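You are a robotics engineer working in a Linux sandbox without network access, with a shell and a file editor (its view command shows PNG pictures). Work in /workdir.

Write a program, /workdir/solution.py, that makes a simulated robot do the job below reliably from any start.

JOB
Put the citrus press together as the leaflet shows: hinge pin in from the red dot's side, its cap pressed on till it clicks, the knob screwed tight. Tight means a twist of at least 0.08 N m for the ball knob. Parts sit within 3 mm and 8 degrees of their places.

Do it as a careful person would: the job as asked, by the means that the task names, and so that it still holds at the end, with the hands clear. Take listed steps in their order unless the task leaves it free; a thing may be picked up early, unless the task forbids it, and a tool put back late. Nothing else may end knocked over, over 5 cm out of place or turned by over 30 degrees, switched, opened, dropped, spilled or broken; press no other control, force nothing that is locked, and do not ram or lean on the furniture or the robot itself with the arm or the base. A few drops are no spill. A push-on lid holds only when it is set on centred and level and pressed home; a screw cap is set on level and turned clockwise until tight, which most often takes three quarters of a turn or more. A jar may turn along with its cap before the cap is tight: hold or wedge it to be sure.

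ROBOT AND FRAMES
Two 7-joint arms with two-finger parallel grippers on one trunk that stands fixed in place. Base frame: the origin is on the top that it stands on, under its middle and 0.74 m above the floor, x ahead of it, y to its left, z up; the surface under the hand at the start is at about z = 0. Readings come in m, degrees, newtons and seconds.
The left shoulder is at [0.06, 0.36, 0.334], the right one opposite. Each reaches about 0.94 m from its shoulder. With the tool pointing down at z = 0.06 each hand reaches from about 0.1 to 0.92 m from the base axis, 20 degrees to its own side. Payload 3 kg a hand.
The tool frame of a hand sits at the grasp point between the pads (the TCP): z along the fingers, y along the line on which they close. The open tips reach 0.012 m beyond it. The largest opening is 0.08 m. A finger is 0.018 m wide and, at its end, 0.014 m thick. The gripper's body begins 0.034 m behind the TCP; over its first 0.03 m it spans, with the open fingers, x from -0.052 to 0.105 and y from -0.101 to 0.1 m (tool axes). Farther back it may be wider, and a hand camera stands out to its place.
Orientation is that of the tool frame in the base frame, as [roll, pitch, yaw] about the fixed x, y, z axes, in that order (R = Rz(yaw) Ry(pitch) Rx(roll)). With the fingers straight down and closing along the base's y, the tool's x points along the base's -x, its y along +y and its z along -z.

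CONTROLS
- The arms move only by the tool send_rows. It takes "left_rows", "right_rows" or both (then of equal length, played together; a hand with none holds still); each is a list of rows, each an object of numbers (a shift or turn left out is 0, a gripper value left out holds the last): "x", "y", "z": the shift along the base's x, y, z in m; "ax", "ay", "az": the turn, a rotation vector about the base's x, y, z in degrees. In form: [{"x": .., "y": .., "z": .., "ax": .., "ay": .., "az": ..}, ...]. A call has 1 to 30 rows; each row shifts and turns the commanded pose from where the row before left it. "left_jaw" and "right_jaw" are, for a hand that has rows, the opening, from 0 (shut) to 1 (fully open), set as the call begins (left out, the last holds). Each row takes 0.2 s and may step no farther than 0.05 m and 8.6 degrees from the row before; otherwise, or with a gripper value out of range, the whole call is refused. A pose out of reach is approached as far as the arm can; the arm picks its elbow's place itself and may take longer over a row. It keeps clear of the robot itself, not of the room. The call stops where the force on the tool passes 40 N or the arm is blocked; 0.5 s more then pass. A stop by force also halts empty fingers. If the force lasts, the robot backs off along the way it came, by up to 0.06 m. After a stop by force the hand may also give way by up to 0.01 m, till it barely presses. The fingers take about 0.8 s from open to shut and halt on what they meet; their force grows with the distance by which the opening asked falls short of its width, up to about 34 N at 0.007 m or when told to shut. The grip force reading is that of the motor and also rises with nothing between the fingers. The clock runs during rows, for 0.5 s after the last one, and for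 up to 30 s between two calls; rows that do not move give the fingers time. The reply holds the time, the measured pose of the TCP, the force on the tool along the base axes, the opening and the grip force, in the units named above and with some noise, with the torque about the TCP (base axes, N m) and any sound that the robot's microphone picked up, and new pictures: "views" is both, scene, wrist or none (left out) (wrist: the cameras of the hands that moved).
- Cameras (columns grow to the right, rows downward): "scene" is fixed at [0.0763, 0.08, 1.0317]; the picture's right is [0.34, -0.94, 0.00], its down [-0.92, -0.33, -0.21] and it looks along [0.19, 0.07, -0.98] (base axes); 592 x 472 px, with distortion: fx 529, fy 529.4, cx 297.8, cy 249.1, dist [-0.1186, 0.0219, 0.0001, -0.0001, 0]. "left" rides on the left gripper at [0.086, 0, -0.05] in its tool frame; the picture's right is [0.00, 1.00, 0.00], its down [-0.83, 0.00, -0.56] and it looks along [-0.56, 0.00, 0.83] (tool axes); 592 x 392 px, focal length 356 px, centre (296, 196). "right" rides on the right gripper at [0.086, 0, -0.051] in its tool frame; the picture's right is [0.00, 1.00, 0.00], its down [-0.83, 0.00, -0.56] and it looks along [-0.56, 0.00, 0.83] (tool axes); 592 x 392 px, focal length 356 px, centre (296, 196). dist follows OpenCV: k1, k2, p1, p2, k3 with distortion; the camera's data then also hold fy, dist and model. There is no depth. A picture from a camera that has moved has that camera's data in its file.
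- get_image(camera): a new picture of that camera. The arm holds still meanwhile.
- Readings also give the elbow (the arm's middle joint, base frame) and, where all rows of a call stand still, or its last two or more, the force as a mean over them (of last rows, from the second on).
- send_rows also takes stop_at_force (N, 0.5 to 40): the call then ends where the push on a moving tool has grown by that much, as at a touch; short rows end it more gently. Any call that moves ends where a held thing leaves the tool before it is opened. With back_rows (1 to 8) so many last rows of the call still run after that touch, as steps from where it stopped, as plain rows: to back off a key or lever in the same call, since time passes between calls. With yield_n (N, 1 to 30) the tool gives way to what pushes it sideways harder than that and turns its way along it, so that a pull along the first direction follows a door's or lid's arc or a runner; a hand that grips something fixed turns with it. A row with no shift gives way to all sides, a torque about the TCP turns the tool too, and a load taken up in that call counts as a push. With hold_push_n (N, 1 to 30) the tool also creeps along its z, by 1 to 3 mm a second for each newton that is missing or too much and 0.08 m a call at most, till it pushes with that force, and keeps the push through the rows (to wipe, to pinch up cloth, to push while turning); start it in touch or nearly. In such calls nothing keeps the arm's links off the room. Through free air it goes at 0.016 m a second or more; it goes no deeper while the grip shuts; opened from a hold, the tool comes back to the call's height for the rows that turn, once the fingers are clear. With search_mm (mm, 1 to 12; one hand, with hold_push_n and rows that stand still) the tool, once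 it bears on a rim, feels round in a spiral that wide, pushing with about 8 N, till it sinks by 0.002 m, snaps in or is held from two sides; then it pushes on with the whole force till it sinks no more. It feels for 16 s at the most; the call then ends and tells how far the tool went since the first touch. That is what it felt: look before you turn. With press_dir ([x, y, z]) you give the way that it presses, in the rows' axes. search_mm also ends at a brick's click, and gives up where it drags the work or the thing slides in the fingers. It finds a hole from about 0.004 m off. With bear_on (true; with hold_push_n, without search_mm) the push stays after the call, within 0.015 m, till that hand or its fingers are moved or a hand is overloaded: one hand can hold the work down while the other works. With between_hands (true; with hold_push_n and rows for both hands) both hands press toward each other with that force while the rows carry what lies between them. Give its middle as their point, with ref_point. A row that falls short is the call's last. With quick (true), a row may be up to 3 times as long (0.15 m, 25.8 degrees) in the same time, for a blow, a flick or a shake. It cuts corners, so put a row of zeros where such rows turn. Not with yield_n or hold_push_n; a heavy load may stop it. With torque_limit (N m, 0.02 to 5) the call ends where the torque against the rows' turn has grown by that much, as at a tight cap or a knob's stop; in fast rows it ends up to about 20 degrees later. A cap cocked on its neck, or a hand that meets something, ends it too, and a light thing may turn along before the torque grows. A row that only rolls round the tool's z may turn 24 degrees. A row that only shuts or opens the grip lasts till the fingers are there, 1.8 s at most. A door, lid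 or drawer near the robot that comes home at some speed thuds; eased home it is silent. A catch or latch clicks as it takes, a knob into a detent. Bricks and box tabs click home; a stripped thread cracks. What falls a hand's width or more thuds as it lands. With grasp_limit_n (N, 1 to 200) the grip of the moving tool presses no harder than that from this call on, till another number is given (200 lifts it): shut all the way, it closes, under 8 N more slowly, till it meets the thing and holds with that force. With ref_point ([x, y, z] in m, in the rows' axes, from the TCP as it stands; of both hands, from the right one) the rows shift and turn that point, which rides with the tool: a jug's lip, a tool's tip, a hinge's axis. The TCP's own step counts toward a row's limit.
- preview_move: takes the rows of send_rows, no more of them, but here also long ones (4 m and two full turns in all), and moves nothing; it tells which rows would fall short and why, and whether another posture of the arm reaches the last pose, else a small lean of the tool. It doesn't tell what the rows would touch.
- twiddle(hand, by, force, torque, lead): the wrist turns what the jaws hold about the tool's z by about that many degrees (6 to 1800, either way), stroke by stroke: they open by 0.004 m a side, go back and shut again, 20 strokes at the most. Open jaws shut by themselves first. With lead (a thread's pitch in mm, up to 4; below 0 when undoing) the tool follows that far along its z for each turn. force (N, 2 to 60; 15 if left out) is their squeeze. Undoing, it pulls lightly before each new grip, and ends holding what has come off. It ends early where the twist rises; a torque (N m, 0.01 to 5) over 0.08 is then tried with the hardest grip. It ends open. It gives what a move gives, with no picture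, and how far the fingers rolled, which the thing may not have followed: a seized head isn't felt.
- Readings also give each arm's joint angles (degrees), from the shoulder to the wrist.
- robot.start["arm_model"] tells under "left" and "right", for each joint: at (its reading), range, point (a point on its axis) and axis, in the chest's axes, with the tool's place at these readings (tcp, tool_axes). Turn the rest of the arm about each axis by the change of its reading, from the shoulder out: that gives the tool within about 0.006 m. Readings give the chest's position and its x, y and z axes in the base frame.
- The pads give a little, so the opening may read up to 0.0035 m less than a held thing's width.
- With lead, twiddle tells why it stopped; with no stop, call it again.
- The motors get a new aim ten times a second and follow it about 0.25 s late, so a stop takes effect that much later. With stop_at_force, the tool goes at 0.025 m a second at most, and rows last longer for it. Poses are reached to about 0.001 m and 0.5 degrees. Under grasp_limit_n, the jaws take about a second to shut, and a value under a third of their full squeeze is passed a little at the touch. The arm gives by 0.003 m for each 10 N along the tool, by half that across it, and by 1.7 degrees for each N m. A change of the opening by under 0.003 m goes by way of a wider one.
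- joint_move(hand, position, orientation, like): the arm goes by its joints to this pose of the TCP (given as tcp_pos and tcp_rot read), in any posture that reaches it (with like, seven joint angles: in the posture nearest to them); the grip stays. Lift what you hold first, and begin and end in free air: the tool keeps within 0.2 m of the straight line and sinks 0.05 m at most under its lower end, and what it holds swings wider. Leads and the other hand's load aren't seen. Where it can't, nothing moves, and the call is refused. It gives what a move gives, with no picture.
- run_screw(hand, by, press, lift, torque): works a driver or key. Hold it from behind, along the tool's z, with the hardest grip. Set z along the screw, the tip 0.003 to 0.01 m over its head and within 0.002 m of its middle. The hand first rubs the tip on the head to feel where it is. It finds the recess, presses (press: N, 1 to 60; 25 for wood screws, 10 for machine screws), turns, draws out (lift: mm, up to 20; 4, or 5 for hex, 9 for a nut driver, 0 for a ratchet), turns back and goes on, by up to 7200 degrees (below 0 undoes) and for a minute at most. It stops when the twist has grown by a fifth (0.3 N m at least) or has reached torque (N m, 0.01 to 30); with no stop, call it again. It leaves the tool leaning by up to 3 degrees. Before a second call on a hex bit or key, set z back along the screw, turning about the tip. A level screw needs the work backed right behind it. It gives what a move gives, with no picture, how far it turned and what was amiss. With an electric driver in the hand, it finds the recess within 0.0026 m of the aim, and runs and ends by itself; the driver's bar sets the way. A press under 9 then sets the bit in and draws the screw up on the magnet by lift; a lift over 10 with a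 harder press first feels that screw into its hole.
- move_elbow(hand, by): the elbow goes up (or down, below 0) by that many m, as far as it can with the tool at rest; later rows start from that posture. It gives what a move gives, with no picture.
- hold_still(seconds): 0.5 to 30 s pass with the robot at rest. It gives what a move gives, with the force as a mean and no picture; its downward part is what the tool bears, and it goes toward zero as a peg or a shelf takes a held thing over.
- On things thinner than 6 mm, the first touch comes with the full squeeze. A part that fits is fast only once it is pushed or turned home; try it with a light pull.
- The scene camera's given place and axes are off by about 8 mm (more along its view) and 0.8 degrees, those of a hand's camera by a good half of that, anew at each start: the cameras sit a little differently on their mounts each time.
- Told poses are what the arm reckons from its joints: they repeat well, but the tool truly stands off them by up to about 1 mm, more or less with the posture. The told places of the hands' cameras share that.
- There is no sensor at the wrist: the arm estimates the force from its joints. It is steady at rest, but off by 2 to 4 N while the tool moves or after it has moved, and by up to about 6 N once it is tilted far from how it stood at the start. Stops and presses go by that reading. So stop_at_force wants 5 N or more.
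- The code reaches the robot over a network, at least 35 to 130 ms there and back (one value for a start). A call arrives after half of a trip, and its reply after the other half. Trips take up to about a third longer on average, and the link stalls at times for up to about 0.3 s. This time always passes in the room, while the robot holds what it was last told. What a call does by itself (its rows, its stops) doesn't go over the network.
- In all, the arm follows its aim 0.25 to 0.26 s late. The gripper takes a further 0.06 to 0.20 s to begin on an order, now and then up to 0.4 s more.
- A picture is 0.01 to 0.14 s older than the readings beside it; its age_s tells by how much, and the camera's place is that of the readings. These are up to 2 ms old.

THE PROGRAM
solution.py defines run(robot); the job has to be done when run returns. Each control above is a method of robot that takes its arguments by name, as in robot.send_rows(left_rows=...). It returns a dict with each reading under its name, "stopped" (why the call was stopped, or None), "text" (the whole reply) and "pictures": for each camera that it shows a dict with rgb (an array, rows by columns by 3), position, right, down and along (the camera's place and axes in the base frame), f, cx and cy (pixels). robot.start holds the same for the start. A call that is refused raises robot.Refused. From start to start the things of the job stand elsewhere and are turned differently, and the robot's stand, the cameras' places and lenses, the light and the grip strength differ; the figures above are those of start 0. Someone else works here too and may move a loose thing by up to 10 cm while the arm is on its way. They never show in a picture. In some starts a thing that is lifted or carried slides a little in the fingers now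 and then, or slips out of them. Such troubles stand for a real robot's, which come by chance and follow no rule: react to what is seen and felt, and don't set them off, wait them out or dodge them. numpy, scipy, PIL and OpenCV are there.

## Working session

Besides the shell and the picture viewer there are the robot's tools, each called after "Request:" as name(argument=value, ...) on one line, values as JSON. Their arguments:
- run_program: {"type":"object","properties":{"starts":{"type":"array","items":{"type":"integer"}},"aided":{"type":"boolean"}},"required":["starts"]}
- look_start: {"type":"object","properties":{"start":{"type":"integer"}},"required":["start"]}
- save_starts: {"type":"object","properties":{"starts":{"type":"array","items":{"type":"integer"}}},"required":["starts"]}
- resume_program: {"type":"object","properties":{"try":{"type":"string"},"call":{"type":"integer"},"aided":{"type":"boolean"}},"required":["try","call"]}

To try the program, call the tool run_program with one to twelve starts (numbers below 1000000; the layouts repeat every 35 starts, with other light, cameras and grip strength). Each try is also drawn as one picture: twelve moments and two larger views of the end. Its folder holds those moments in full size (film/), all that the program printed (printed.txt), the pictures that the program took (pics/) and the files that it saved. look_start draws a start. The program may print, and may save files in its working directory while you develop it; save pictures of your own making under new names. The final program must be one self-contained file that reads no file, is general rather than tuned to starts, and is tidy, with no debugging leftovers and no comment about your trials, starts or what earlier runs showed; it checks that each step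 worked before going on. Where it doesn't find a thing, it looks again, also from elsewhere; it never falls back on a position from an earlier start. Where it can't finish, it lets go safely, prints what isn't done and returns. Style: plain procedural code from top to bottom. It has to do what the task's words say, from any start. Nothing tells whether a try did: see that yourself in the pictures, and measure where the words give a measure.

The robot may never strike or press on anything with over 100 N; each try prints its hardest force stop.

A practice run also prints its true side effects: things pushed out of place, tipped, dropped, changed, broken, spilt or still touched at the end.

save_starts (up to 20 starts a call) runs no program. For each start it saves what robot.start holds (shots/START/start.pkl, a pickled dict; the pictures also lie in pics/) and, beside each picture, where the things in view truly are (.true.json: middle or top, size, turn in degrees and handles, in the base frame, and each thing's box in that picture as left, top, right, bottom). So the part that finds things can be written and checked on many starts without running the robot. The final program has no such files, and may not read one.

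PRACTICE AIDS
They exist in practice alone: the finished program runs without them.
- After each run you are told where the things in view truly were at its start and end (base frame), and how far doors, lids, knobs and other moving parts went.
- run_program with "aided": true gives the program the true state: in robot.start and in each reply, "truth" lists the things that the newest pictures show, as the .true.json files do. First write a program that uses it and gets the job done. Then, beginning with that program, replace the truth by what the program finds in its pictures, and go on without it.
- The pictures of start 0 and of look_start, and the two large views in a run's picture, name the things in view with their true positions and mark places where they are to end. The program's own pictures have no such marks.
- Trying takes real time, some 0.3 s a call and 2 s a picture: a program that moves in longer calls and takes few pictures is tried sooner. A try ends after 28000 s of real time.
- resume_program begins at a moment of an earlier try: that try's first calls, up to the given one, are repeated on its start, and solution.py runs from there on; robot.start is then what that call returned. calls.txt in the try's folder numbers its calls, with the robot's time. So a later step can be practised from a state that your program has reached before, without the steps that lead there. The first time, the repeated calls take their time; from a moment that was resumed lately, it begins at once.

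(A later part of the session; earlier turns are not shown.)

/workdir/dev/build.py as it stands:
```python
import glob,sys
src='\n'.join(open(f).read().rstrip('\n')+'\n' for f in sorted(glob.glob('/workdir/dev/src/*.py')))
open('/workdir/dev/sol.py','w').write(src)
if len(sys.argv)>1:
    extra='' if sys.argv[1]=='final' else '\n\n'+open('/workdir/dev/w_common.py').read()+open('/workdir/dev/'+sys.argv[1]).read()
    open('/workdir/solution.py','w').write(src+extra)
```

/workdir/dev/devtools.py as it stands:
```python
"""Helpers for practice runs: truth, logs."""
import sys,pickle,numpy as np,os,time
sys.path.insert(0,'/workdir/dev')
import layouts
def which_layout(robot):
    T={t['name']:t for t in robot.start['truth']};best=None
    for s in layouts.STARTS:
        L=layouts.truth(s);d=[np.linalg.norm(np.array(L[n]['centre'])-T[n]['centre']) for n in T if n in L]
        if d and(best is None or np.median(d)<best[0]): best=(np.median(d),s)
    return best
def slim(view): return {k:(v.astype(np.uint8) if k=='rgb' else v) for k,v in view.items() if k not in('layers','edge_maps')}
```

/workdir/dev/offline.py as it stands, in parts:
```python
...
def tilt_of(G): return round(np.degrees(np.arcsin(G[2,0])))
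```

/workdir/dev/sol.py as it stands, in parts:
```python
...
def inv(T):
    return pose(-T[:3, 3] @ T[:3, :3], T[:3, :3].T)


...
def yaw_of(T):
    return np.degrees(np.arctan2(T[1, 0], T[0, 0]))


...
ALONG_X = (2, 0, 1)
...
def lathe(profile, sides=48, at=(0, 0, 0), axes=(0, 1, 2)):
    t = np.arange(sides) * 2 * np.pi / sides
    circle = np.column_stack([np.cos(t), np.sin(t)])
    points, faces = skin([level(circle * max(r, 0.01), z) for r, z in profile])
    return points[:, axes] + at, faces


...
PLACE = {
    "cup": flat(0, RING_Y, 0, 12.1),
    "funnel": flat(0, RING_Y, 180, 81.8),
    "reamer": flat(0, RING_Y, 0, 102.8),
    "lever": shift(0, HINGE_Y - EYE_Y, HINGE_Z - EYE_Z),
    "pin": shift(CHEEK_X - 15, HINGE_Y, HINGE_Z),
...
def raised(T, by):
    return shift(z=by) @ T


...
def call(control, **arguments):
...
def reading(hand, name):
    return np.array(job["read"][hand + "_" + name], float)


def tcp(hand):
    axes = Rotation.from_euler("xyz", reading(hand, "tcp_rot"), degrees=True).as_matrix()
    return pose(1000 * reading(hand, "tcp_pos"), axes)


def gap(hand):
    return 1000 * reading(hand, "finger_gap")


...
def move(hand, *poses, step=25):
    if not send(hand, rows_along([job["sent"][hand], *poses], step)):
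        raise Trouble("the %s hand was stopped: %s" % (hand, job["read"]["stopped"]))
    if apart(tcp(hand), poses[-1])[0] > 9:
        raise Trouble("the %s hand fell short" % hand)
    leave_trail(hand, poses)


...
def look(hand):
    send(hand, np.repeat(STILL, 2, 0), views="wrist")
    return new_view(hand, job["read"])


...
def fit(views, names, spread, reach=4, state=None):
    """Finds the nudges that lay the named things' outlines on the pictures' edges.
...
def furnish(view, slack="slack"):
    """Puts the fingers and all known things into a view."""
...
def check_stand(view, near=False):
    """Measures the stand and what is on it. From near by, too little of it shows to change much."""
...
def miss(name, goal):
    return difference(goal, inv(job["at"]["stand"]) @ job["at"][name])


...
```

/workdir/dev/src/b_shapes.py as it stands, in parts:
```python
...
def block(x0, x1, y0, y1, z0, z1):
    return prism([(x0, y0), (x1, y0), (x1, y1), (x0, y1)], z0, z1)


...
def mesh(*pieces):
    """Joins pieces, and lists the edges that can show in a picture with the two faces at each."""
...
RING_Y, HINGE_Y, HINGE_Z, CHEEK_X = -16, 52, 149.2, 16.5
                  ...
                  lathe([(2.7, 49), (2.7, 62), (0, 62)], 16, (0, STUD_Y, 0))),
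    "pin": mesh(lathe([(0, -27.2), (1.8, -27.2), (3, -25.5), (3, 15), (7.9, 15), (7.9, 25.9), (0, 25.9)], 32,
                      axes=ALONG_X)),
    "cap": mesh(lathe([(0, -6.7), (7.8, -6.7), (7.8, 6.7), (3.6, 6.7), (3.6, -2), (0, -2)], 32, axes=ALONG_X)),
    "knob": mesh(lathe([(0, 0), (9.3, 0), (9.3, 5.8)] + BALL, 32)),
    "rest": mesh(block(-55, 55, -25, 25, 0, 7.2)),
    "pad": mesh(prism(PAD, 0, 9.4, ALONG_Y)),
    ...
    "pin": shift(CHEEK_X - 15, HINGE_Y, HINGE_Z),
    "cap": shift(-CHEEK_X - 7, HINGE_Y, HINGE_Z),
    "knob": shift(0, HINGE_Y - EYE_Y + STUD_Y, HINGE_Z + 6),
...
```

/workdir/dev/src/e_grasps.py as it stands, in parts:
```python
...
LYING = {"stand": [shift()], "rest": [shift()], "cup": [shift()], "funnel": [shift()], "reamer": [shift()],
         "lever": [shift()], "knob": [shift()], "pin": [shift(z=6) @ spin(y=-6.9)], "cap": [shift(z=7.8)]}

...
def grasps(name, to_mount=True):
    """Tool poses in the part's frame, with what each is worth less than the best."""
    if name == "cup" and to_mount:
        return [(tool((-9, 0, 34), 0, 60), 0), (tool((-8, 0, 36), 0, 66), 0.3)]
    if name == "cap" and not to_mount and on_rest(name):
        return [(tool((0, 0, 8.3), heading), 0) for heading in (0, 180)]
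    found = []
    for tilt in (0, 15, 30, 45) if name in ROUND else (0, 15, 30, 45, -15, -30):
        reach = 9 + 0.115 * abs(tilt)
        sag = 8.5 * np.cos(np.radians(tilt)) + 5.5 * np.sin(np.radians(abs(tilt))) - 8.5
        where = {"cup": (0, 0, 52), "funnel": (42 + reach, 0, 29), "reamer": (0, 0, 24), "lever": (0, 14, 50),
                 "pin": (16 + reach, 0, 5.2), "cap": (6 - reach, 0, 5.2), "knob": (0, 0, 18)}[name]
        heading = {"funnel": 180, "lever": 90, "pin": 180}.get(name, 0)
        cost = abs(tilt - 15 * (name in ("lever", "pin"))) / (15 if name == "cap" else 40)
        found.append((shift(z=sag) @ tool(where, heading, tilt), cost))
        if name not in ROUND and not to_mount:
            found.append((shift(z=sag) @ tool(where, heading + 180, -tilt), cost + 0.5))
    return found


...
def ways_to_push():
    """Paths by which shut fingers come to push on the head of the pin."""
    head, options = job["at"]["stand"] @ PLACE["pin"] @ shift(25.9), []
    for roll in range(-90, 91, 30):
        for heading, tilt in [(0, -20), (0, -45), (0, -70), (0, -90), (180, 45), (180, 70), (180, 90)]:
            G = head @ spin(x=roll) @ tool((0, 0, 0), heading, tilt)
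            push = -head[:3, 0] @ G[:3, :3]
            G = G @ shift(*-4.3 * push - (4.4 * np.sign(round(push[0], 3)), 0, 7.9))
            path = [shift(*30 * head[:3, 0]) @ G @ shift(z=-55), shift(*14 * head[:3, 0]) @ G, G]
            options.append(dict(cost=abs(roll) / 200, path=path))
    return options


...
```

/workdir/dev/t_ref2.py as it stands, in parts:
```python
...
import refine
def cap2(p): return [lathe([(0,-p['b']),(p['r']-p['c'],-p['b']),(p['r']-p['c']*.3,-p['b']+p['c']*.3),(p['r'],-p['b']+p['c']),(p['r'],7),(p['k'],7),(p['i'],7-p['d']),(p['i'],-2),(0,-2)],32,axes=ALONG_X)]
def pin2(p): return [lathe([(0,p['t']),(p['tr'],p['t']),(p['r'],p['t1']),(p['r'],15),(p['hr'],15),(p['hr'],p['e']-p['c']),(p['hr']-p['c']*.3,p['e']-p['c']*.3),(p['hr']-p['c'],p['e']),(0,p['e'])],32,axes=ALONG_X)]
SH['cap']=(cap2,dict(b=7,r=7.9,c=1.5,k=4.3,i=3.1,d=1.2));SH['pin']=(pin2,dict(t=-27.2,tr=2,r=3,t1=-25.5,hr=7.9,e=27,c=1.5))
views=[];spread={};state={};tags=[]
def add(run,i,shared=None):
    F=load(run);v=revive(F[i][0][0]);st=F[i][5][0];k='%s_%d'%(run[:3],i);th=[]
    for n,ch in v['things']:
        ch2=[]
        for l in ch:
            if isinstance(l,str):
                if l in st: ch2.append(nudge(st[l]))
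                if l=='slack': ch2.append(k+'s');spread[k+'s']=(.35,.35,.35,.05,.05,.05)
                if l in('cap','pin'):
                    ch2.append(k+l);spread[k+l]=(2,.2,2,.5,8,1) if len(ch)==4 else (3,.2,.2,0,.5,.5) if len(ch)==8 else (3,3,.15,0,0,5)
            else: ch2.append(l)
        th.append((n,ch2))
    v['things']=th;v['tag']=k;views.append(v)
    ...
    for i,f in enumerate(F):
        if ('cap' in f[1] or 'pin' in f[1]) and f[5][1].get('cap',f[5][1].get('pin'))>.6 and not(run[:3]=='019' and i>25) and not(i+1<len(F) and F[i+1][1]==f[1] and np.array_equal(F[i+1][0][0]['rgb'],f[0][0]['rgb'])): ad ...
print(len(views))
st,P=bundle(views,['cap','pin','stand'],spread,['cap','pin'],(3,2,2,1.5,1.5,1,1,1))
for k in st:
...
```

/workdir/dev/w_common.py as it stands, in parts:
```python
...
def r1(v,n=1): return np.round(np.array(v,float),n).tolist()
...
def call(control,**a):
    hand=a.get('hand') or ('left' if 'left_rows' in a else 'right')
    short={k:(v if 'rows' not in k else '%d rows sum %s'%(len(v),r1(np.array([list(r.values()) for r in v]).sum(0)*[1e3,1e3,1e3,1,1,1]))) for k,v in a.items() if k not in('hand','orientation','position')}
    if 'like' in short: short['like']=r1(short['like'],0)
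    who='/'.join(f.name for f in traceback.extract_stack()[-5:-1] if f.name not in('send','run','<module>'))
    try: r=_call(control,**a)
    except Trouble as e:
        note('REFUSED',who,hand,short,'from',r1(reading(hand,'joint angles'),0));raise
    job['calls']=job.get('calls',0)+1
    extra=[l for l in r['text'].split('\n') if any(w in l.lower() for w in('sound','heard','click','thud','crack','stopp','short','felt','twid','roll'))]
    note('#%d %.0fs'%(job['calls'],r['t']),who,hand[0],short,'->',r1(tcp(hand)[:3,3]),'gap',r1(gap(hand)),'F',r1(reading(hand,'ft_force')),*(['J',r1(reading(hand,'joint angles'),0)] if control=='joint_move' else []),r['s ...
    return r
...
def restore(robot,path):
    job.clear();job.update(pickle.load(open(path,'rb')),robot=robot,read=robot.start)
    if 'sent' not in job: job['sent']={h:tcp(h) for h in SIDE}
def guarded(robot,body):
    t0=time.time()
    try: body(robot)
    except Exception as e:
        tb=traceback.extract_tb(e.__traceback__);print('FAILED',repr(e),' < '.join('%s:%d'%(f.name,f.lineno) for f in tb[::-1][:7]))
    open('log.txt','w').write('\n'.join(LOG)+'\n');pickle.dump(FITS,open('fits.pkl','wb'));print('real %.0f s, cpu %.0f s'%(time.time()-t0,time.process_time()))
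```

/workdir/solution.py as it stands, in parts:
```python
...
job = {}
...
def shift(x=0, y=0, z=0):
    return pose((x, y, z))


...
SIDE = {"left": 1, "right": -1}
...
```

View /workdir/dev/m1.png

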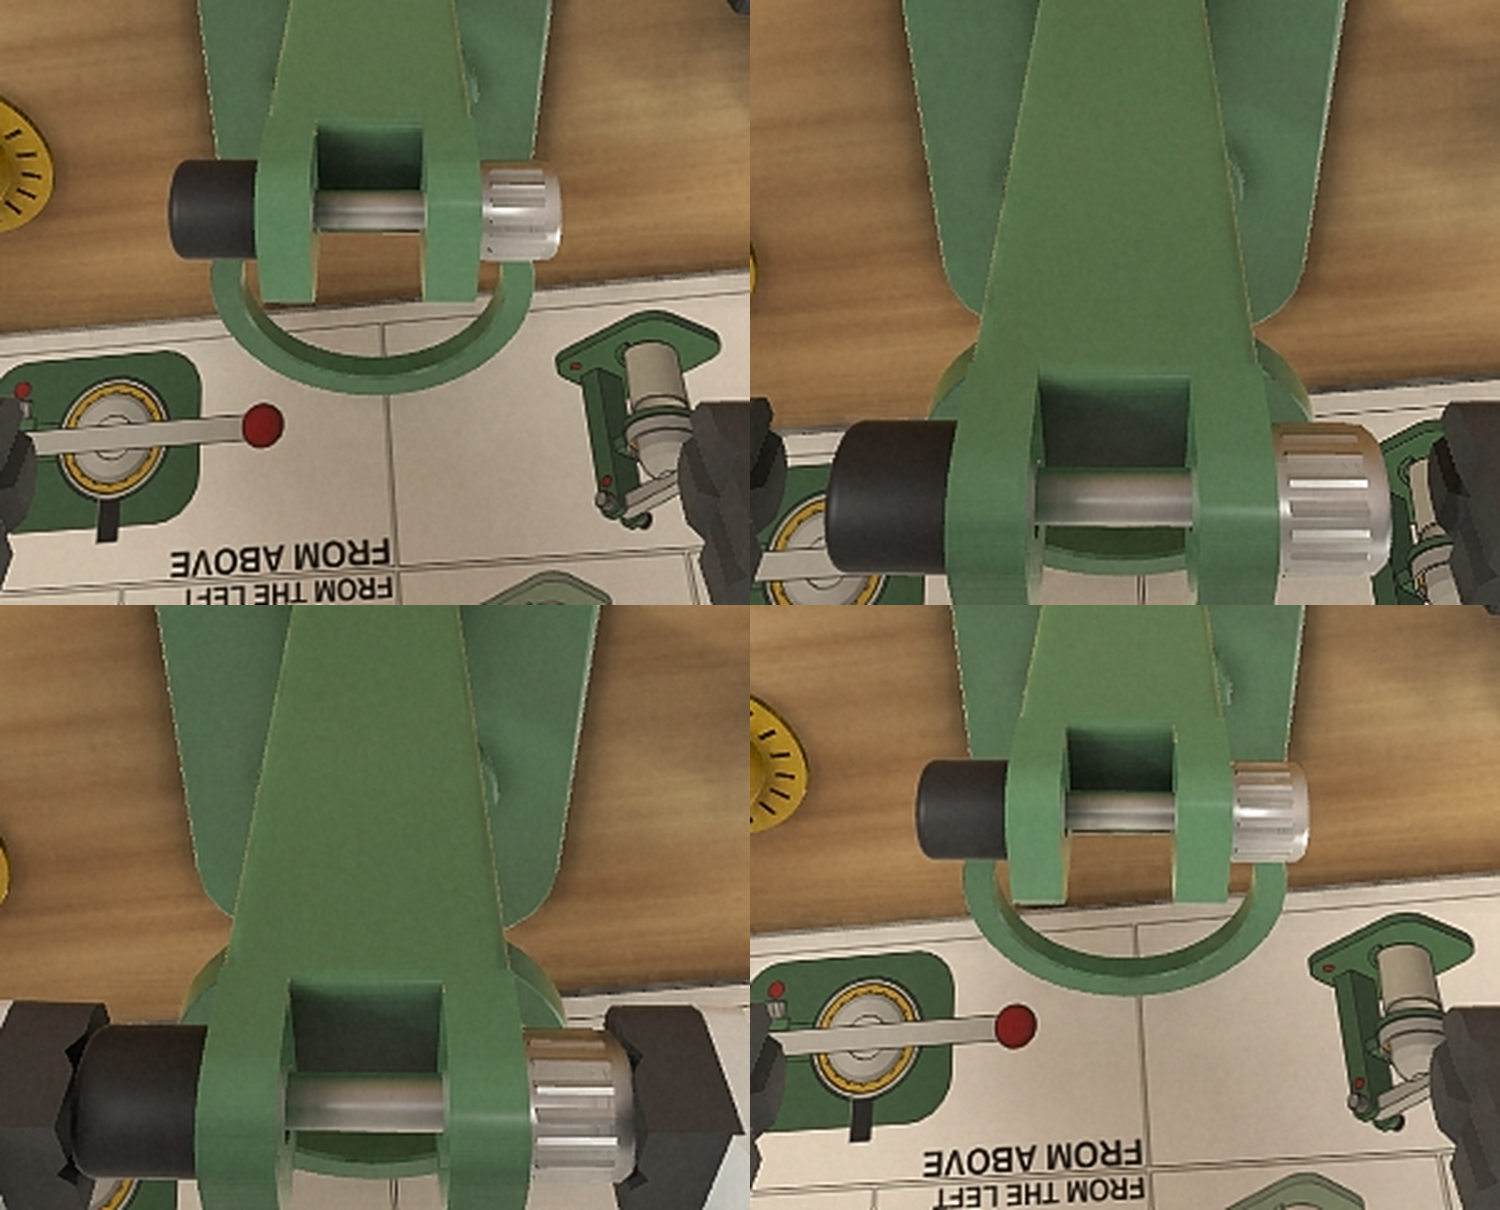

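```bash
cd /workdir/dev && sed -i "s/f\[5\]\[1\].get('pin'))>.6/f[5][1].get('pin',0))>.6/" t_ref2.py && python3 t_ref2.py
```

```text
46
inl 0.62
cap b=6.66 r=7.86 c=0.85? k=4.15 i=3.09 d=0.99
pin t=-27.07 tr=1.79 r=3.01 t1=-25.32 hr=7.82 e=26.94 c=1.13
019_22cap [-0.4  0.  -0.  -0.  -0.  -0. ]
019_23cap [-0.3  0.  -0.  -0.  -0.  -0.2]
019_25cap [ 0.3  0.  -0.5  0.  -0.8 -0.1]
020_0cap [-0.3  0.1 -0.   0.  -0.   0. ]
020_1cap [-0.4  0.  -0.   0.  -0.  -0.2]
020_3cap [-0.1 -0.  -0.3  0.  -0.8 -0. ]
020_5cap [-0.1 -0.  -0.3  0.  -0.7  0. ]
020_8cap [ 0.2 -0.  -0.5  0.  -0.8  0. ]
020_11cap [-0.1 -0.  -0.3  0.  -0.9  0. ]
021_2cap [ 0.7 -0.7 -0.   0.  -0.  -0.3]
021_19cap [-0.4  0.  -0.  -0.  -0.  -0.2]
021_20cap [-0.6  0.  -0.   0.  -0.   0.1]
021_25cap [ 0.7  0.  -0.6 -0.  -2.6 -0. ]
021_28cap [ 0.6  0.  -0.6 -0.  -2.7  0. ]
021_30cap [-0.1 -0.  -0.3  0.  -1.5 -0. ]
023_0cap [-0.4  0.   0.  -0.  -0.  -0.1]
023_1cap [-0.4  0.   0.  -0.  -0.  -0.1]
023_6cap [-0.4 -0.   0.   0.   0.   0.1]
023_7cap [-0.4  0.  -0.   0.   0.  -0.2]
023_8cap [-0.3  0.   0.  -0.   0.   0.2]
023_9cap [-0.4  0.   0.   0.   0.  -0.4]
023_10cap [-0.4 -0.   0.  -0.  -0.   0.1]
023_11cap [-0.3 -0.  -0.  -0.  -0.   0.1]
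023_13cap [-1.1 -0.   0.6  0.  -0.1 -0. ]
023_15cap [-0.4  0.  -0.  -0.  -0.4 -0. ]
023_16cap [-0.4  0.  -0.  -0.  -0.4 -0. ]
023_18cap [-0.1  0.  -0.2 -0.  -0.5  0. ]
023_19cap [-0.2  0.  -0.1 -0.  -0.4  0.1]
023_21cap [-0.3  0.  -0.3 -0.   1.8  0. ]
023_22cap [-0.3  0.  -0.3 -0.   1.8  0. ]
024_0cap [-0.3  0.  -0.   0.  -0.   0. ]
```

View /workdir/dev/m1.png

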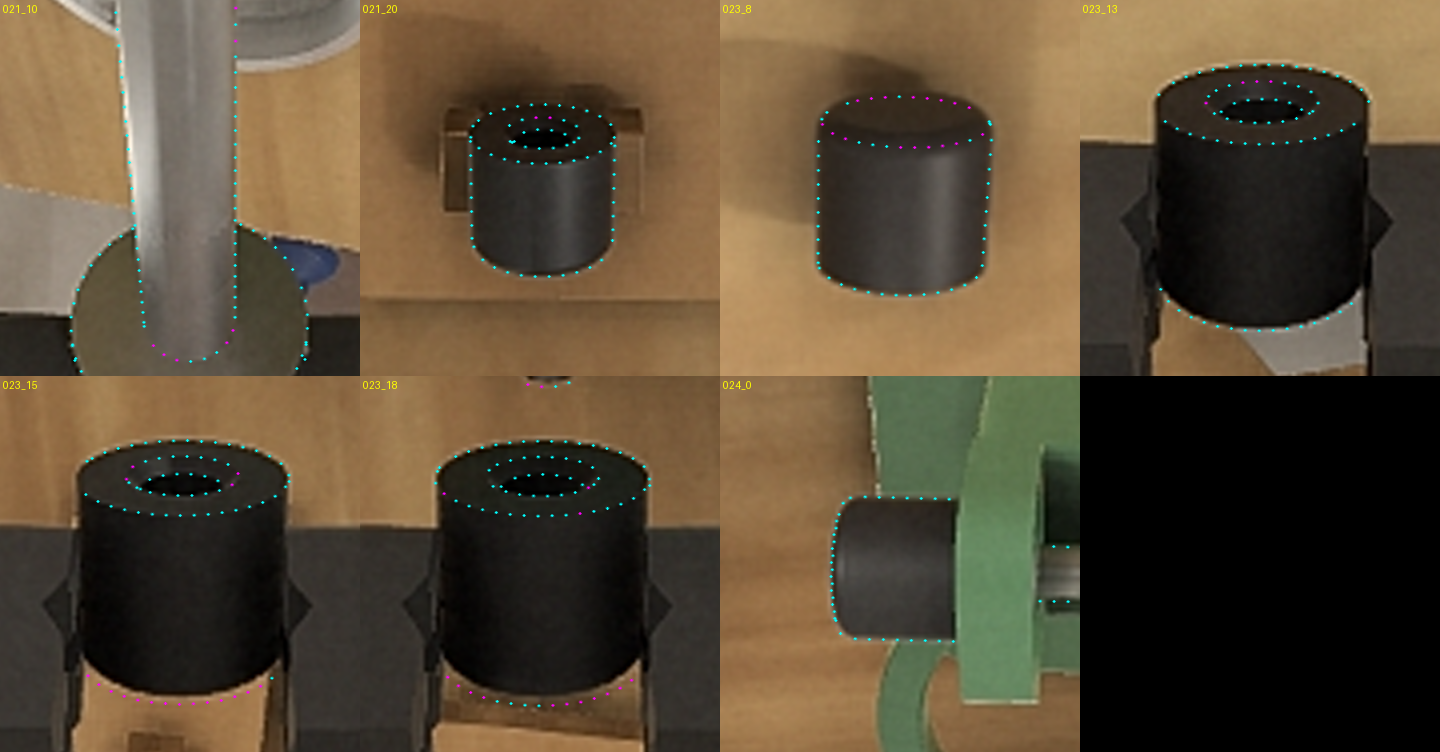

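```bash
cd /workdir/dev && python3 - <<'EOF'
s=open('t_ref2.py').read()
s=s.replace("(p['r']-p['c']*.3,-p['b']+p['c']*.3),","").replace("(p['hr']-p['c']*.3,p['e']-p['c']*.3),","")
s=s.replace("spread[k+l]=(2,.2,2,.5,8,1)","spread[k+l]=(8,.2,8,.5,30,1)").replace("(3,2,2,1.5,1.5,1,1,1)","(3,3,3,2,2,2,1.5,1.5,1,1,1,1)")
open('t_ref2.py','w').write(s)
EOF
python3 t_ref2.py | awk 'NR<4 || /021_2[5-9]|021_3|023_1[3-9]|023_2|020_[35]|019_25/'
```

```text
46
inl 0.62
cap b=6.21 r=7.86 c=0.12 k=4.12 i=3.10 d=1.01
019_25cap [ 0.2 -0.  -0.4  0.  -0.7 -0.1]
020_3cap [-0.1 -0.  -0.3  0.  -0.7 -0. ]
020_5cap [-0.1  0.  -0.3 -0.  -0.6  0. ]
021_25cap [ -1.6  -0.    1.3   0.  -11.7  -0. ]
021_28cap [ -1.7  -0.    1.4   0.  -11.8  -0.1]
021_30cap [-0.2 -0.  -0.2  0.  -2.9 -0. ]
023_13cap [-1.8 -0.   1.1  0.   0.3 -0. ]
023_15cap [-3.  -0.   2.1  0.   0.5 -0. ]
023_16cap [-3.  -0.   2.1  0.   0.5 -0. ]
023_18cap [-3.2 -0.   2.3  0.   0.5 -0. ]
023_19cap [-3.1 -0.   2.3  0.   0.5 -0. ]
023_21cap [-0.8  0.  -0.  -0.   7.1  0. ]
023_22cap [-1.   0.   0.1 -0.   6.9  0. ]
```

View /workdir/dev/m1.png

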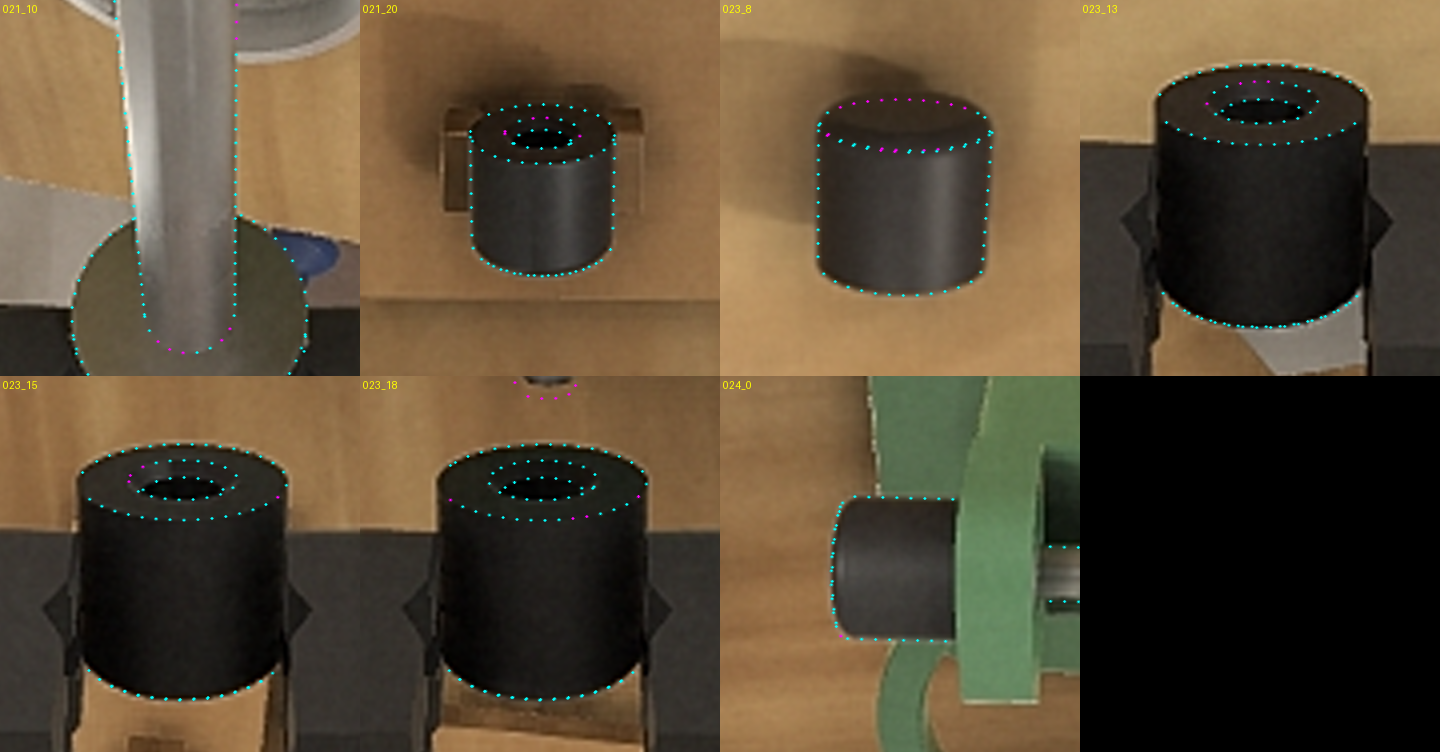

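```bash
cd /workdir/dev && python3 - <<'EOF'
s=open('t_ref2.py').read()
a=s.index('def cap2');b=s.index("SH['cap']=")
s=s[:a]+'''def cap2(p): c=1.8;return [lathe([(0,-p['b']),(p['r']-c,-p['b']),(p['r']-c*.5,-p['b']+c*.134),(p['r']-c*.134,-p['b']+c*.5),(p['r'],-p['b']+c),(p['r'],7),(p['k'],7),(p['i'],7-p['d']),(p['i'],-2),(0,-2)],32,axes=ALONG_X)]
def pin2(p): c=1.6;return [lathe([(0,p['t']),(p['tr'],p['t']),(p['r'],p['t1']),(p['r'],15),(p['hr'],15),(p['hr'],p['e']-c),(p['hr']-c*.134,p['e']-c*.5),(p['hr']-c*.5,p['e']-c*.134),(p['hr']-c,p['e']),(0,p['e'])],32,axes=ALONG_X)]
'''+s[b:].replace(",c=1.5","")
open('t_ref2.py','w').write(s)
EOF
python3 t_ref2.py | awk 'NR<5 || /021_2[5-9]|021_3|023_1[3-9]|023_2|020_[35]|019_25|024/'
```

```text
46
inl 0.63
cap b=6.90 r=7.90 k=4.15 i=3.09 d=0.99
pin t=-26.69 tr=1.80 r=3.01 t1=-24.96 hr=7.81 e=27.03
019_25cap [ 1.2  0.  -1.1  0.  -1.6 -0.2]
020_3cap [ 0.9 -0.  -1.   0.  -1.5 -0. ]
020_5cap [ 1.  -0.  -1.1  0.  -1.5 -0. ]
021_25cap [ -1.4  -0.    1.1   0.  -12.   -0. ]
021_28cap [ -1.4  -0.    1.2   0.1 -12.1  -0.1]
021_30cap [ 0.1  0.  -0.4 -0.  -6.  -0. ]
023_13cap [-1.6 -0.   1.   0.   0.  -0. ]
023_15cap [-2.9 -0.   2.1  0.   0.3 -0.1]
023_16cap [-2.9 -0.   2.1  0.   0.3 -0.1]
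023_18cap [-3.1 -0.   2.2  0.   0.2 -0. ]
023_19cap [-3.  -0.   2.2  0.   0.3 -0. ]
023_21cap [-0.6  0.  -0.2 -0.   1.   0. ]
023_22cap [-0.6  0.  -0.2 -0.   1.   0. ]
024_0cap [-0.2  0.  -0.   0.  -0.   0. ]
```

```bash
cd /workdir/dev && python3 - <<'EOF'
p='src/b_shapes.py';s=open(p).read()
a=s.index('    "pin": mesh(');b=s.index('    "knob": mesh(')
s=s[:a]+'''    "pin": mesh(lathe([(0, -26.9), (1.8, -26.9), (3, -25.2), (3, 15), (7.85, 15), (7.85, 25.4), (7.65, 26.2),
                       (7.05, 26.8), (6.25, 27), (0, 27)], 32, axes=ALONG_X)),
    "cap": mesh(lathe([(0, -6.9), (6.1, -6.9), (7, -6.66), (7.66, -6), (7.9, -5.1), (7.9, 7), (4.15, 7), (3.1, 6),
                       (3.1, -2), (0, -2)], 32, axes=ALONG_X)),
'''+s[b:]
s=s.replace('shift(-CHEEK_X - 7, HINGE_Y','shift(-CHEEK_X - 7.3, HINGE_Y')
s=s.replace('"rest": mesh(block(-55, 55, -25, 25, 0, 7.2))','"rest": mesh(block(-55, 55, -25, 25, 0, 8))')
open(p,'w').write(s)
p='src/e_grasps.py';s=open(p).read()
s=s.replace('shift(25.9), []','shift(27), []').replace('"cap": (6 - reach, 0, 5.2)','"cap": (5 - reach, 0, 5.2)').replace('"cap": [shift(z=7.8)]','"cap": [shift(z=7.9)]')
open(p,'w').write(s)
p='w_common.py';s=open(p).read()
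s=s.replace("    if 'sent' not in job:","    for k,v in dict(holder=None,heard='',trail={h:[] for h in SIDE}).items(): job.setdefault(k,v)\n    if 'sent' not in job:")
s=s.replace("'felt','twid','roll'","'felt','twid','roll','stroke'")
open(p,'w').write(s)
EOF
tail -12 ../runs/018_start12/log.txt | cut -c1-220; cat ../runs/018_start12/printed.txt | tail; tail -2 ../runs/018_start12/calls.txt; tail -22 ../runs/018_start12/solution.py
```

```text
   FIT13 check_grip {'knob': [0.35, -0.05, -0.17, -0.01, -1.13, 0.0]} {'knob': 0.79}
   FIT14 check_stand {'slack': [0.03, 0.08, 0.08, -0.01, 0.01, 0.0], 'stand': [0.06, 0.04, -0.0, 0.0, -0.0, -0.0], 'funnel': [-0.04, 0.03, 0.0, -0.01, -0.0, -0.04], 'reamer': [-0.06, -0.18, 0.0, 0.0, 0.0, -0.0], 'lever':
#247 426s guarded/body/move r {'right_rows': '2 rows sum [-0.2, 0.0, -36.8, -0.2, -0.1, 0.0]'} -> [266.2, 187.5, 190.8] gap 26.6 F [-0.3, -1.8, 1.7] 
#248 427s body/sight/look r {'right_rows': '2 rows sum [0.0, 0.0, 0.0, 0.0, 0.0, 0.0]', 'views': 'wrist'} -> [266.6, 187.3, 191.0] gap 26.6 F [0.5, -0.9, 0.9] 
   FIT15 check_grip {'knob': [0.0, -0.01, 0.0, 0.0, -0.1, -0.0]} {'knob': 0.78}
   FIT16 check_grip {'knob': [0.45, -0.07, -0.31, -0.04, -1.03, -0.01]} {'knob': 0.8}
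   FIT17 check_stand {'slack': [-0.05, -0.05, 0.14, -0.01, 0.0, -0.0], 'stand': [-0.03, -0.05, -0.0, 0.0, -0.0, 0.0], 'funnel': [0.12, -0.04, 0.0, -0.01, 0.02, -0.01], 'reamer': [0.08, -0.11, 0.0, -0.0, -0.0, 0.0], 'leve
#249 430s guarded/body/feel r {'right_rows': '19 rows sum [0.2, -0.1, -18.0, -0.1, 0.1, 0.1]', 'stop_at_force': 5} -> [266.4, 187.2, 182.9] gap 26.6 F [-0.6, -1.6, 2.0] stopped in row 11 (right hand): the force on the to
#250 432s body/sight/look r {'right_rows': '2 rows sum [0.0, 0.0, 0.0, 0.0, 0.0, 0.0]', 'views': 'wrist'} -> [266.4, 187.3, 183.2] gap 26.6 F [0.0, -2.2, 1.6] 
   FIT18 check_grip {'knob': [0.02, -0.0, 0.01, -0.0, -0.1, 0.0]} {'knob': 0.82}
   FIT19 check_grip {'knob': [0.34, -0.04, -0.18, -0.06, -1.02, -0.0]} {'knob': 0.81}
   FIT20 check_stand {'slack': [-0.02, -0.16, 0.46, -0.02, 0.02, -0.01], 'stand': [-0.11, -0.04, -0.0, 0.0, -0.0, 0.07], 'funnel': [-0.06, 0.06, 0.01, -0.02, 0.01, -0.1], 'reamer': [-0.05, -0.06, 0.0, 0.0, -0.0, 0.0], 'l
20 53.5 16.8 [-4.2, 1.3, -0.4] [] []
25 53.2 22.6 [-5.5, 3.4, 1.5] [] []
200 53.2 27.8 [-5.3, 1.3, -0.4] [] []
cap [[0.5, 0.6, -0.2], [0.1, -1.6, 0.1]] pin [0.6, 0.1, -0.5]
checkpoint cap_done call 225
checkpoint knob_near call 248
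False
[[0.4, 0.0, 10.6], [-0.4, 0.1, -0.2]] [0.0, -2.2, 1.6]
checkpoint knob_on call 250
real 88 s, cpu 8 s
263 430.5 s send_rows
264 431.5 s send_rows
    S=job['at']['stand'];opts=[]
    for heading in(90,270):
        for tilt in(-30,-15,0,15,30,45):
            G=S@tool((-1.3,HINGE_Y,HINGE_Z+3),heading,tilt)
            opts.append(dict(cost=abs(tilt)/40,path=[raised(G,55),G]))
    best=min(filter(None,[choose(h,opts,80,[]) for h in SIDE]),key=lambda o:o['cost']);hand=best['hand'];print(hand,best['cost'])
    jaws(hand,80);set_out(hand,best);check_stand(look(hand))
    G=job['at']['stand']@inv(S)@best['path'][1]
    move(hand,raised(G,25));print(feel(hand,G));check_stand(look(hand),True)
    for f in(5,10,15,20,25,200):
        jaws(hand,0,f);print(f,r1(gap(hand)),job['read'][hand+'_finger_force'],r1(reading(hand,'ft_force')),[l for l in job['read']['text'].split('\n') if 'sound' in l.lower() or 'click' in l.lower()],[k for k in job['read'] if 'sound' in k])
    check_stand(look(hand),True)
    jaws(hand,80);move(hand,raised(G,55));check_stand(look(hand));print('cap',r1(miss('cap',goal)),'pin',r1(miss('pin',PLACE['pin'])[0]))
    checkpoint('cap_done')
    name='knob';plan=plan_transfer(name,[job['at'][name]],lambda g:ways_to_mount(name,g),True)
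    note('PLAN',name,plan['hand'],offline.tilt_of(plan['grasp']),plan['cost'])
    fetch(name,plan);hand,put=plan['hand'],plan['put'];goal=put['goal']
    set_out(hand,put);sight(hand,False);job['plan']=plan
    move(hand,aim(put['way'][0]));sight(hand);move(hand,aim(shift(z=18)@goal));sight(hand);checkpoint('knob_near')
    print(feel(hand,aim(shift(z=0)@goal),force=5,step=1));sight(hand);print(r1(miss(name,goal)),r1(reading(hand,'ft_force')))
    checkpoint('knob_on')
def run(robot): guarded(robot,body)
```

```bash
cd /workdir/dev && cat > w_knob.py <<'EOF'
def body(robot):
    restore(robot,'/workdir/runs/018_start12/cp_knob_on.pkl');hand='right';job['holder']=hand;goal=job['plan']['put']['goal'];z0=(job['at']['stand']@goal@inv(job['in_hand']))[2,3]
    print(offline.tilt_of(job['plan']['grasp']),[v for k,v in job['read'].items() if 'allow' in k])
    for k in range(6):
        call('twiddle',hand=hand,by=360,force=15,torque=0.12,lead=1.0)
        print(k,'t',job['read']['t'],'z',r1(tcp(hand)[2,3]-z0),'yaw',r1(yaw_of(tcp(hand))),'gap',r1(gap(hand)),r1(reading(hand,'ft_force')),r1(reading(hand,'ft_torque'),2),job['read']['stopped'],job['heard'],{k:v for k,v in job['read'].items() if not k.startswith(('left','right','chest')) and k not in('text','truth','pictures','t','stopped')})
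        if k==0: print(job['read']['text'][:500])
        job['sent'][hand]=tcp(hand);v=furnish(look(hand));st,seen=fit([v],['knob'],{'knob':(2,1,5,2,2,0)},5);print('   knob',r1(st['knob']),seen)
def run(robot): guarded(robot,body)
EOF
python3 build.py w_knob.py
```

```text
(no output)
```

Request:
resume_program(try="018_start12", call=264, aided=true)

```text
start 12: the program ran to its end; ended at 610 s after 12 calls; force stops 0; side effects: none; picture: runs/028_start12/film.png
truly, at the start (base frame, m): green press stand middle [0.213, 0.081, 0.08], turned 154.0 degrees; juice cup middle [0.281, 0.397, 0.031], turned -148.0 degrees; juice funnel middle [0.43, 0.365, 0.016], turned -171.0 degrees; reamer cone middle [0.413, 0.087, 0.018], turned -56.0 degrees; press lever middle [0.329, 0.252, 0.031], turned -94.0 degrees; hinge pin middle [0.433, -0.069, 0.02], turned -74.0 degrees; pin cap middle [0.428, -0.017, 0.02], turned 72.0 degrees; ball knob middle [0.304, -0.052, 0.015], turned 48.0 degrees; citrus press leaflet middle [0.617, 0.183, 0.133], turned -92.0 degrees; pin rest middle [0.431, -0.051, 0.01], turned -85.0 degrees; hexagon drive nut middle [0.41, -0.2, 0.007], turned -80.0 degrees; guide bush middle [0.32, -0.2, 0.009], turned -90.0 degrees; brass band middle [0.43, -0.285, 0.004], turned -90.0 degrees
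truly, at the end (base frame, m): green press stand middle [0.213, 0.08, 0.08], turned 154.0 degrees; juice funnel middle [0.232, 0.088, 0.098], turned -25.0 degrees; reamer cone middle [0.22, 0.094, 0.121], turned 139.0 degrees; press lever middle [0.23, 0.113, 0.137], turned 154.0 degrees; ball knob middle [0.266, 0.187, 0.171], turned -100.0 degrees; pin rest middle [0.431, -0.051, 0.01], turned -85.0 degrees; citrus press leaflet middle [0.617, 0.183, 0.133], turned -92.0 degrees
0 [[130.0, -230.0]]
0 t 459.4 z 9.8 yaw -101.7 gap 41.7 [1.8, -1.2, 0.3] [0.21, -0.02, -0.01] None  {'fingers rolled': 360.0, 'strokes': 4}
t: 459.4
left_tcp_pos: [0.1723, 0.8835, 0.4428]
left_tcp_rot: [-179.8, -0.2, -102.0]
left_ft_force: [-1.8, -1.1, 0.9]
left_mean force: [-1.63, -0.96, 0.9]
left_ft_torque: [0.14, -0.22, 0.13]
left_finger_gap: 0.0801
left_finger_force: 0.1
left_joint angles: [-76.6, -4.8, -1.3, 107.8, 0.1, 77.2, 0.1]
left_elbow: [0.071, 0.4141, 0.6559]
right_tcp_pos: [0.2665, 0.1876, 0.1824]
right_tcp_rot: [179.9, -0.1, -101.7]
right_ft_force: [1.8, -1.2, 0.3]
right_mean force: [1.4, -1.65, 0.13]
right_ft_torque: 
   knob [1.4, 0.1, 2.6, -0.2, -0.1, -0.0] {'knob': np.float64(0.8152181057702927)}
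1 t 489.0 z 9.1 yaw -101.7 gap 41.7 [0.4, 0.7, 0.8] [-0.13, 0.01, -0.04] None  {'fingers rolled': 360.0, 'strokes': 4}
   knob [1.2, 0.3, 2.8, -0.4, -0.1, 0.0] {'knob': np.float64(0.8176334924422778)}
2 t 518.4 z 7.6 yaw -102.1 gap 41.7 [1.6, -1.5, 0.6] [0.23, 0.12, 0.17] None  {'fingers rolled': 360.0, 'strokes': 4}
   knob [1.6, -0.2, 2.3, -0.4, -0.1, -0.0] {'knob': np.float64(0.8336298031466348)}
3 t 548.4 z 7.0 yaw -101.8 gap 41.7 [1.4, -1.5, 1.6] [0.17, 0.18, 0.01] None  {'fingers rolled': 360.0, 'strokes': 4}
   knob [0.1, 0.2, 0.6, -0.1, 0.1, -0.0] {'knob': np.float64(0.21742324699880555)}
4 t 578.2 z 6.2 yaw -101.7 gap 41.7 [1.4, 2.1, 0.9] [-0.24, 0.08, 0.06] None  {'fingers rolled': 360.0, 'strokes': 4}
   knob [0.0, 0.1, 0.2, -0.2, 0.0, 0.0] {'knob': np.float64(0.20951693528331816)}
5 t 608.5 z 5.6 yaw -101.5 gap 41.7 [0.5, -1.4, 1.7] [0.06, -0.05, 0.01] None  {'fingers rolled': 360.0, 'strokes': 4}
   knob [0.0, 0.2, -1.0, -0.1, -0.0, -0.0] {'knob': np.float64(0.24422248110838948)}
real 333 s, cpu 2 s
```

```bash
cd /workdir/dev && tail -1 ../runs/028_start12/calls.txt; cat > w_knob.py <<'EOF'
def body(robot):
    restore(robot,'/workdir/runs/018_start12/cp_knob_on.pkl');hand='right';job['holder']=hand;goal=job['plan']['put']['goal'];z0=(job['at']['stand']@goal@inv(job['in_hand']))[2,3]
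    job['sent'][hand]=tcp(hand);move(hand,raised(tcp(hand),-4.5));job.update(held=None,holder=None);job['mounted'].append('knob')
    for k in range(3):
        call('twiddle',hand=hand,by=720 if k==0 else 90,force=15,torque=0.12,lead=1.0)
        print(k,'t',job['read']['t'],'z',r1(tcp(hand)[2,3]-z0),'yaw',r1(yaw_of(tcp(hand))),'gap',r1(gap(hand)),r1(reading(hand,'ft_force')),r1(reading(hand,'ft_torque'),2),job['read']['stopped'],job['heard'],{k:v for k,v in job['read'].items() if not k.startswith(('left','right','chest')) and k not in('text','truth','pictures','t','stopped')})
        if k==0: print(job['read']['text'][-300:])
        job['sent'][hand]=tcp(hand);job['at']['knob']=job['at']['stand']@PLACE['knob'];print(check_stand(look(hand),True),r1(miss('knob',PLACE['knob'])))
    move(hand,raised(tcp(hand),55));print(check_stand(look(hand)),r1(miss('knob',PLACE['knob'])))
def run(robot): guarded(robot,body)
EOF
python3 build.py w_knob.py
```

```text
276 609.5 s send_rows
```

Request:
resume_program(try="028_start12", call=276, aided=true)

```text
start 12: the program ran to its end; ended at 666 s after 9 calls; force stops 0; side effects: none; picture: runs/029_start12/film.png
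truly, at the start (base frame, m): green press stand middle [0.213, 0.081, 0.08], turned 154.0 degrees; juice cup middle [0.281, 0.397, 0.031], turned -148.0 degrees; juice funnel middle [0.43, 0.365, 0.016], turned -171.0 degrees; reamer cone middle [0.413, 0.087, 0.018], turned -56.0 degrees; press lever middle [0.329, 0.252, 0.031], turned -94.0 degrees; hinge pin middle [0.433, -0.069, 0.02], turned -74.0 degrees; pin cap middle [0.428, -0.017, 0.02], turned 72.0 degrees; ball knob middle [0.304, -0.052, 0.015], turned 48.0 degrees; citrus press leaflet middle [0.617, 0.183, 0.133], turned -92.0 degrees; pin rest middle [0.431, -0.051, 0.01], turned -85.0 degrees; hexagon drive nut middle [0.41, -0.2, 0.007], turned -80.0 degrees; guide bush middle [0.32, -0.2, 0.009], turned -90.0 degrees; brass band middle [0.43, -0.285, 0.004], turned -90.0 degrees
truly, at the end (base frame, m): green press stand middle [0.213, 0.08, 0.08], turned 154.0 degrees; juice cup middle [0.221, 0.094, 0.043], turned 174.0 degrees; juice funnel middle [0.232, 0.088, 0.098], turned -25.0 degrees; reamer cone middle [0.22, 0.094, 0.121], turned 139.0 degrees; press lever middle [0.231, 0.112, 0.137], turned 153.0 degrees; hinge pin middle [0.187, 0.036, 0.149], turned 100.0 degrees; pin cap middle [0.22, 0.021, 0.019], turned -22.0 degrees; ball knob middle [0.268, 0.186, 0.171], turned 151.0 degrees; pin rest middle [0.431, -0.051, 0.01], turned -85.0 degrees; citrus press leaflet middle [0.617, 0.183, 0.133], turned -92.0 degrees
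0 t 634.5 z 0.9 yaw -29.6 gap 41.7 [1.2, -0.9, 1.7] [0.08, -0.01, 0.0] the twist at the wrist rose to the torque asked for  {'fingers rolled': 104.0, 'strokes': 4}

right_joint angles: [31.4, 23.7, 39.9, 118.2, -23.9, 46.3, -64.3]
right_elbow: [0.19, -0.2181, 0.5982]
chest position: [-0.0001, -0.0, 0.334]
chest axes: [[1.0, 0.0, 0.0], [0.0, 1.0, 0.0], [0.0, 0.0, 1.0]]
fingers rolled: 104.0
strokes: 4
stopped: the twist at the wrist rose to the torque asked for
{'stand': np.float64(0.7799984523427417), 'cup': np.float64(0.8925182873552496), 'funnel': np.float64(0.8552090396996036), 'reamer': np.float64(0.0), 'lever': np.float64(0.7601803344508213), 'pin': np.float64(0.0), 'cap': np.float64(0.0), 'knob': np.float64(0.6737496030330657)} [[-0.9, 0.4, 0.3], [0.1, -0.2, 0.0]]
1 t 648.9 z 0.4 yaw -35.2 gap 41.4 [0.3, -1.2, 0.5] [0.09, 0.02, 0.12] the twist at the wrist rose to the torque asked for  {'fingers rolled': 2.0, 'strokes': 2}
{'stand': np.float64(0.7658334747752261), 'cup': np.float64(0.8958648656095777), 'funnel': np.float64(0.8581117281134714), 'reamer': np.float64(0.0), 'lever': np.float64(0.7704560812681344), 'pin': np.float64(0.0), 'cap': np.float64(0.0), 'knob': np.float64(0.4959954090562521)} [[-0.0, 0.2, -1.7], [-0.0, -0.1, 0.0]]
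2 t 662.6 z 0.1 yaw -41.6 gap 41.2 [0.5, -1.3, 2.7] [0.17, 0.03, 0.05] the twist at the wrist rose to the torque asked for  {'fingers rolled': 2.0, 'strokes': 2}
{'stand': np.float64(0.8092985163009706), 'cup': np.float64(0.9090607961018881), 'funnel': np.float64(0.8657483960845852), 'reamer': np.float64(0.0), 'lever': np.float64(0.8065297011206274), 'pin': np.float64(0.0), 'cap': np.float64(0.0), 'knob': np.float64(0.4809552324880468)} [[-0.1, -0.1, -1.5], [0.0, -0.0, -0.0]]
{'stand': np.float64(0.7750454913086605), 'cup': np.float64(0.9108431592132106), 'funnel': np.float64(0.8901345714142448), 'reamer': np.float64(0.5655745362774247), 'lever': np.float64(0.6722774062844286), 'pin': np.float64(0.0), 'cap': np.float64(0.0), 'knob': np.float64(0.6334575030364489)} [[-0.3, 0.3, -1.2], [0.0, 0.1, -0.0]]
real 94 s, cpu 4 s
```

```bash
cd /workdir/dev && tail -1 ../runs/029_start12/calls.txt; cat > w_knob.py <<'EOF'
def body(robot):
    restore(robot,'/workdir/runs/018_start12/cp_knob_on.pkl');hand='right';job.update(held=None,holder=None)
    job['sent'][hand]=tcp(hand);move(hand,raised(tcp(hand),-55))
    def tw(by,tq,lead):
        job['heard']='';y=yaw_of(tcp(hand));call('twiddle',hand=hand,by=by,force=15,torque=tq,lead=lead)
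        print(by,tq,'t',job['read']['t'],'yaw',r1(yaw_of(tcp(hand))-y),job['read']['stopped'],job['heard'],job['read'].get('fingers rolled'),job['read'].get('strokes'))
    for tq in(.06,.08,.1,.13): tw(-25,tq,-1)
    for tq in(.15,.2,.3,.5,1): tw(120 if tq==.15 else 40,tq,1)
    job['sent'][hand]=tcp(hand);move(hand,raised(tcp(hand),55));look(hand)
def run(robot): guarded(robot,body)
EOF
python3 build.py w_knob.py
```

```text
285 666.4 s send_rows
```

Request:
resume_program(try="029_start12", call=285, aided=true)

```text
start 12: the program ran to its end; ended at 757 s after 12 calls; force stops 0; side effects: none; picture: runs/030_start12/film.png
truly, at the start (base frame, m): green press stand middle [0.213, 0.081, 0.08], turned 154.0 degrees; juice cup middle [0.281, 0.397, 0.031], turned -148.0 degrees; juice funnel middle [0.43, 0.365, 0.016], turned -171.0 degrees; reamer cone middle [0.413, 0.087, 0.018], turned -56.0 degrees; press lever middle [0.329, 0.252, 0.031], turned -94.0 degrees; hinge pin middle [0.433, -0.069, 0.02], turned -74.0 degrees; pin cap middle [0.428, -0.017, 0.02], turned 72.0 degrees; ball knob middle [0.304, -0.052, 0.015], turned 48.0 degrees; citrus press leaflet middle [0.617, 0.183, 0.133], turned -92.0 degrees; pin rest middle [0.431, -0.051, 0.01], turned -85.0 degrees; hexagon drive nut middle [0.41, -0.2, 0.007], turned -80.0 degrees; guide bush middle [0.32, -0.2, 0.009], turned -90.0 degrees; brass band middle [0.43, -0.285, 0.004], turned -90.0 degrees
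truly, at the end (base frame, m): green press stand middle [0.213, 0.08, 0.08], turned 154.0 degrees; juice funnel middle [0.232, 0.088, 0.098], turned -25.0 degrees; press lever middle [0.229, 0.112, 0.137], turned 154.0 degrees; hinge pin middle [0.186, 0.036, 0.149], turned 128.0 degrees; ball knob middle [0.265, 0.187, 0.171], turned 149.0 degrees; citrus press leaflet middle [0.617, 0.183, 0.133], turned -92.0 degrees; pin rest middle [0.431, -0.051, 0.01], turned -85.0 degrees
-25 0.06 t 680.1 yaw 0.6 the twist at the wrist rose to the torque asked for  -1.0 2
-25 0.08 t 692.1 yaw 2.3 the twist at the wrist rose to the torque asked for  -1.0 2
-25 0.1 t 704.0 yaw 4.6 the twist at the wrist rose to the torque asked for  -2.0 2
-25 0.13 t 710.4 yaw 24.8 None  -25.0 1
120 0.15 t 723.7 yaw -38.2 the twist at the wrist rose to the torque asked for  21.0 2
40 0.2 t 736.0 yaw -7.7 the twist at the wrist rose to the torque asked for  2.0 2
40 0.3 t 744.4 yaw -40.0 None  40.0 1
40 0.5 t 751.0 yaw -39.9 None  40.0 1
40 1 t 754.6 yaw -0.1 the jaws are shut, and hold nothing  0.0 0
real 105 s, cpu 1 s
```

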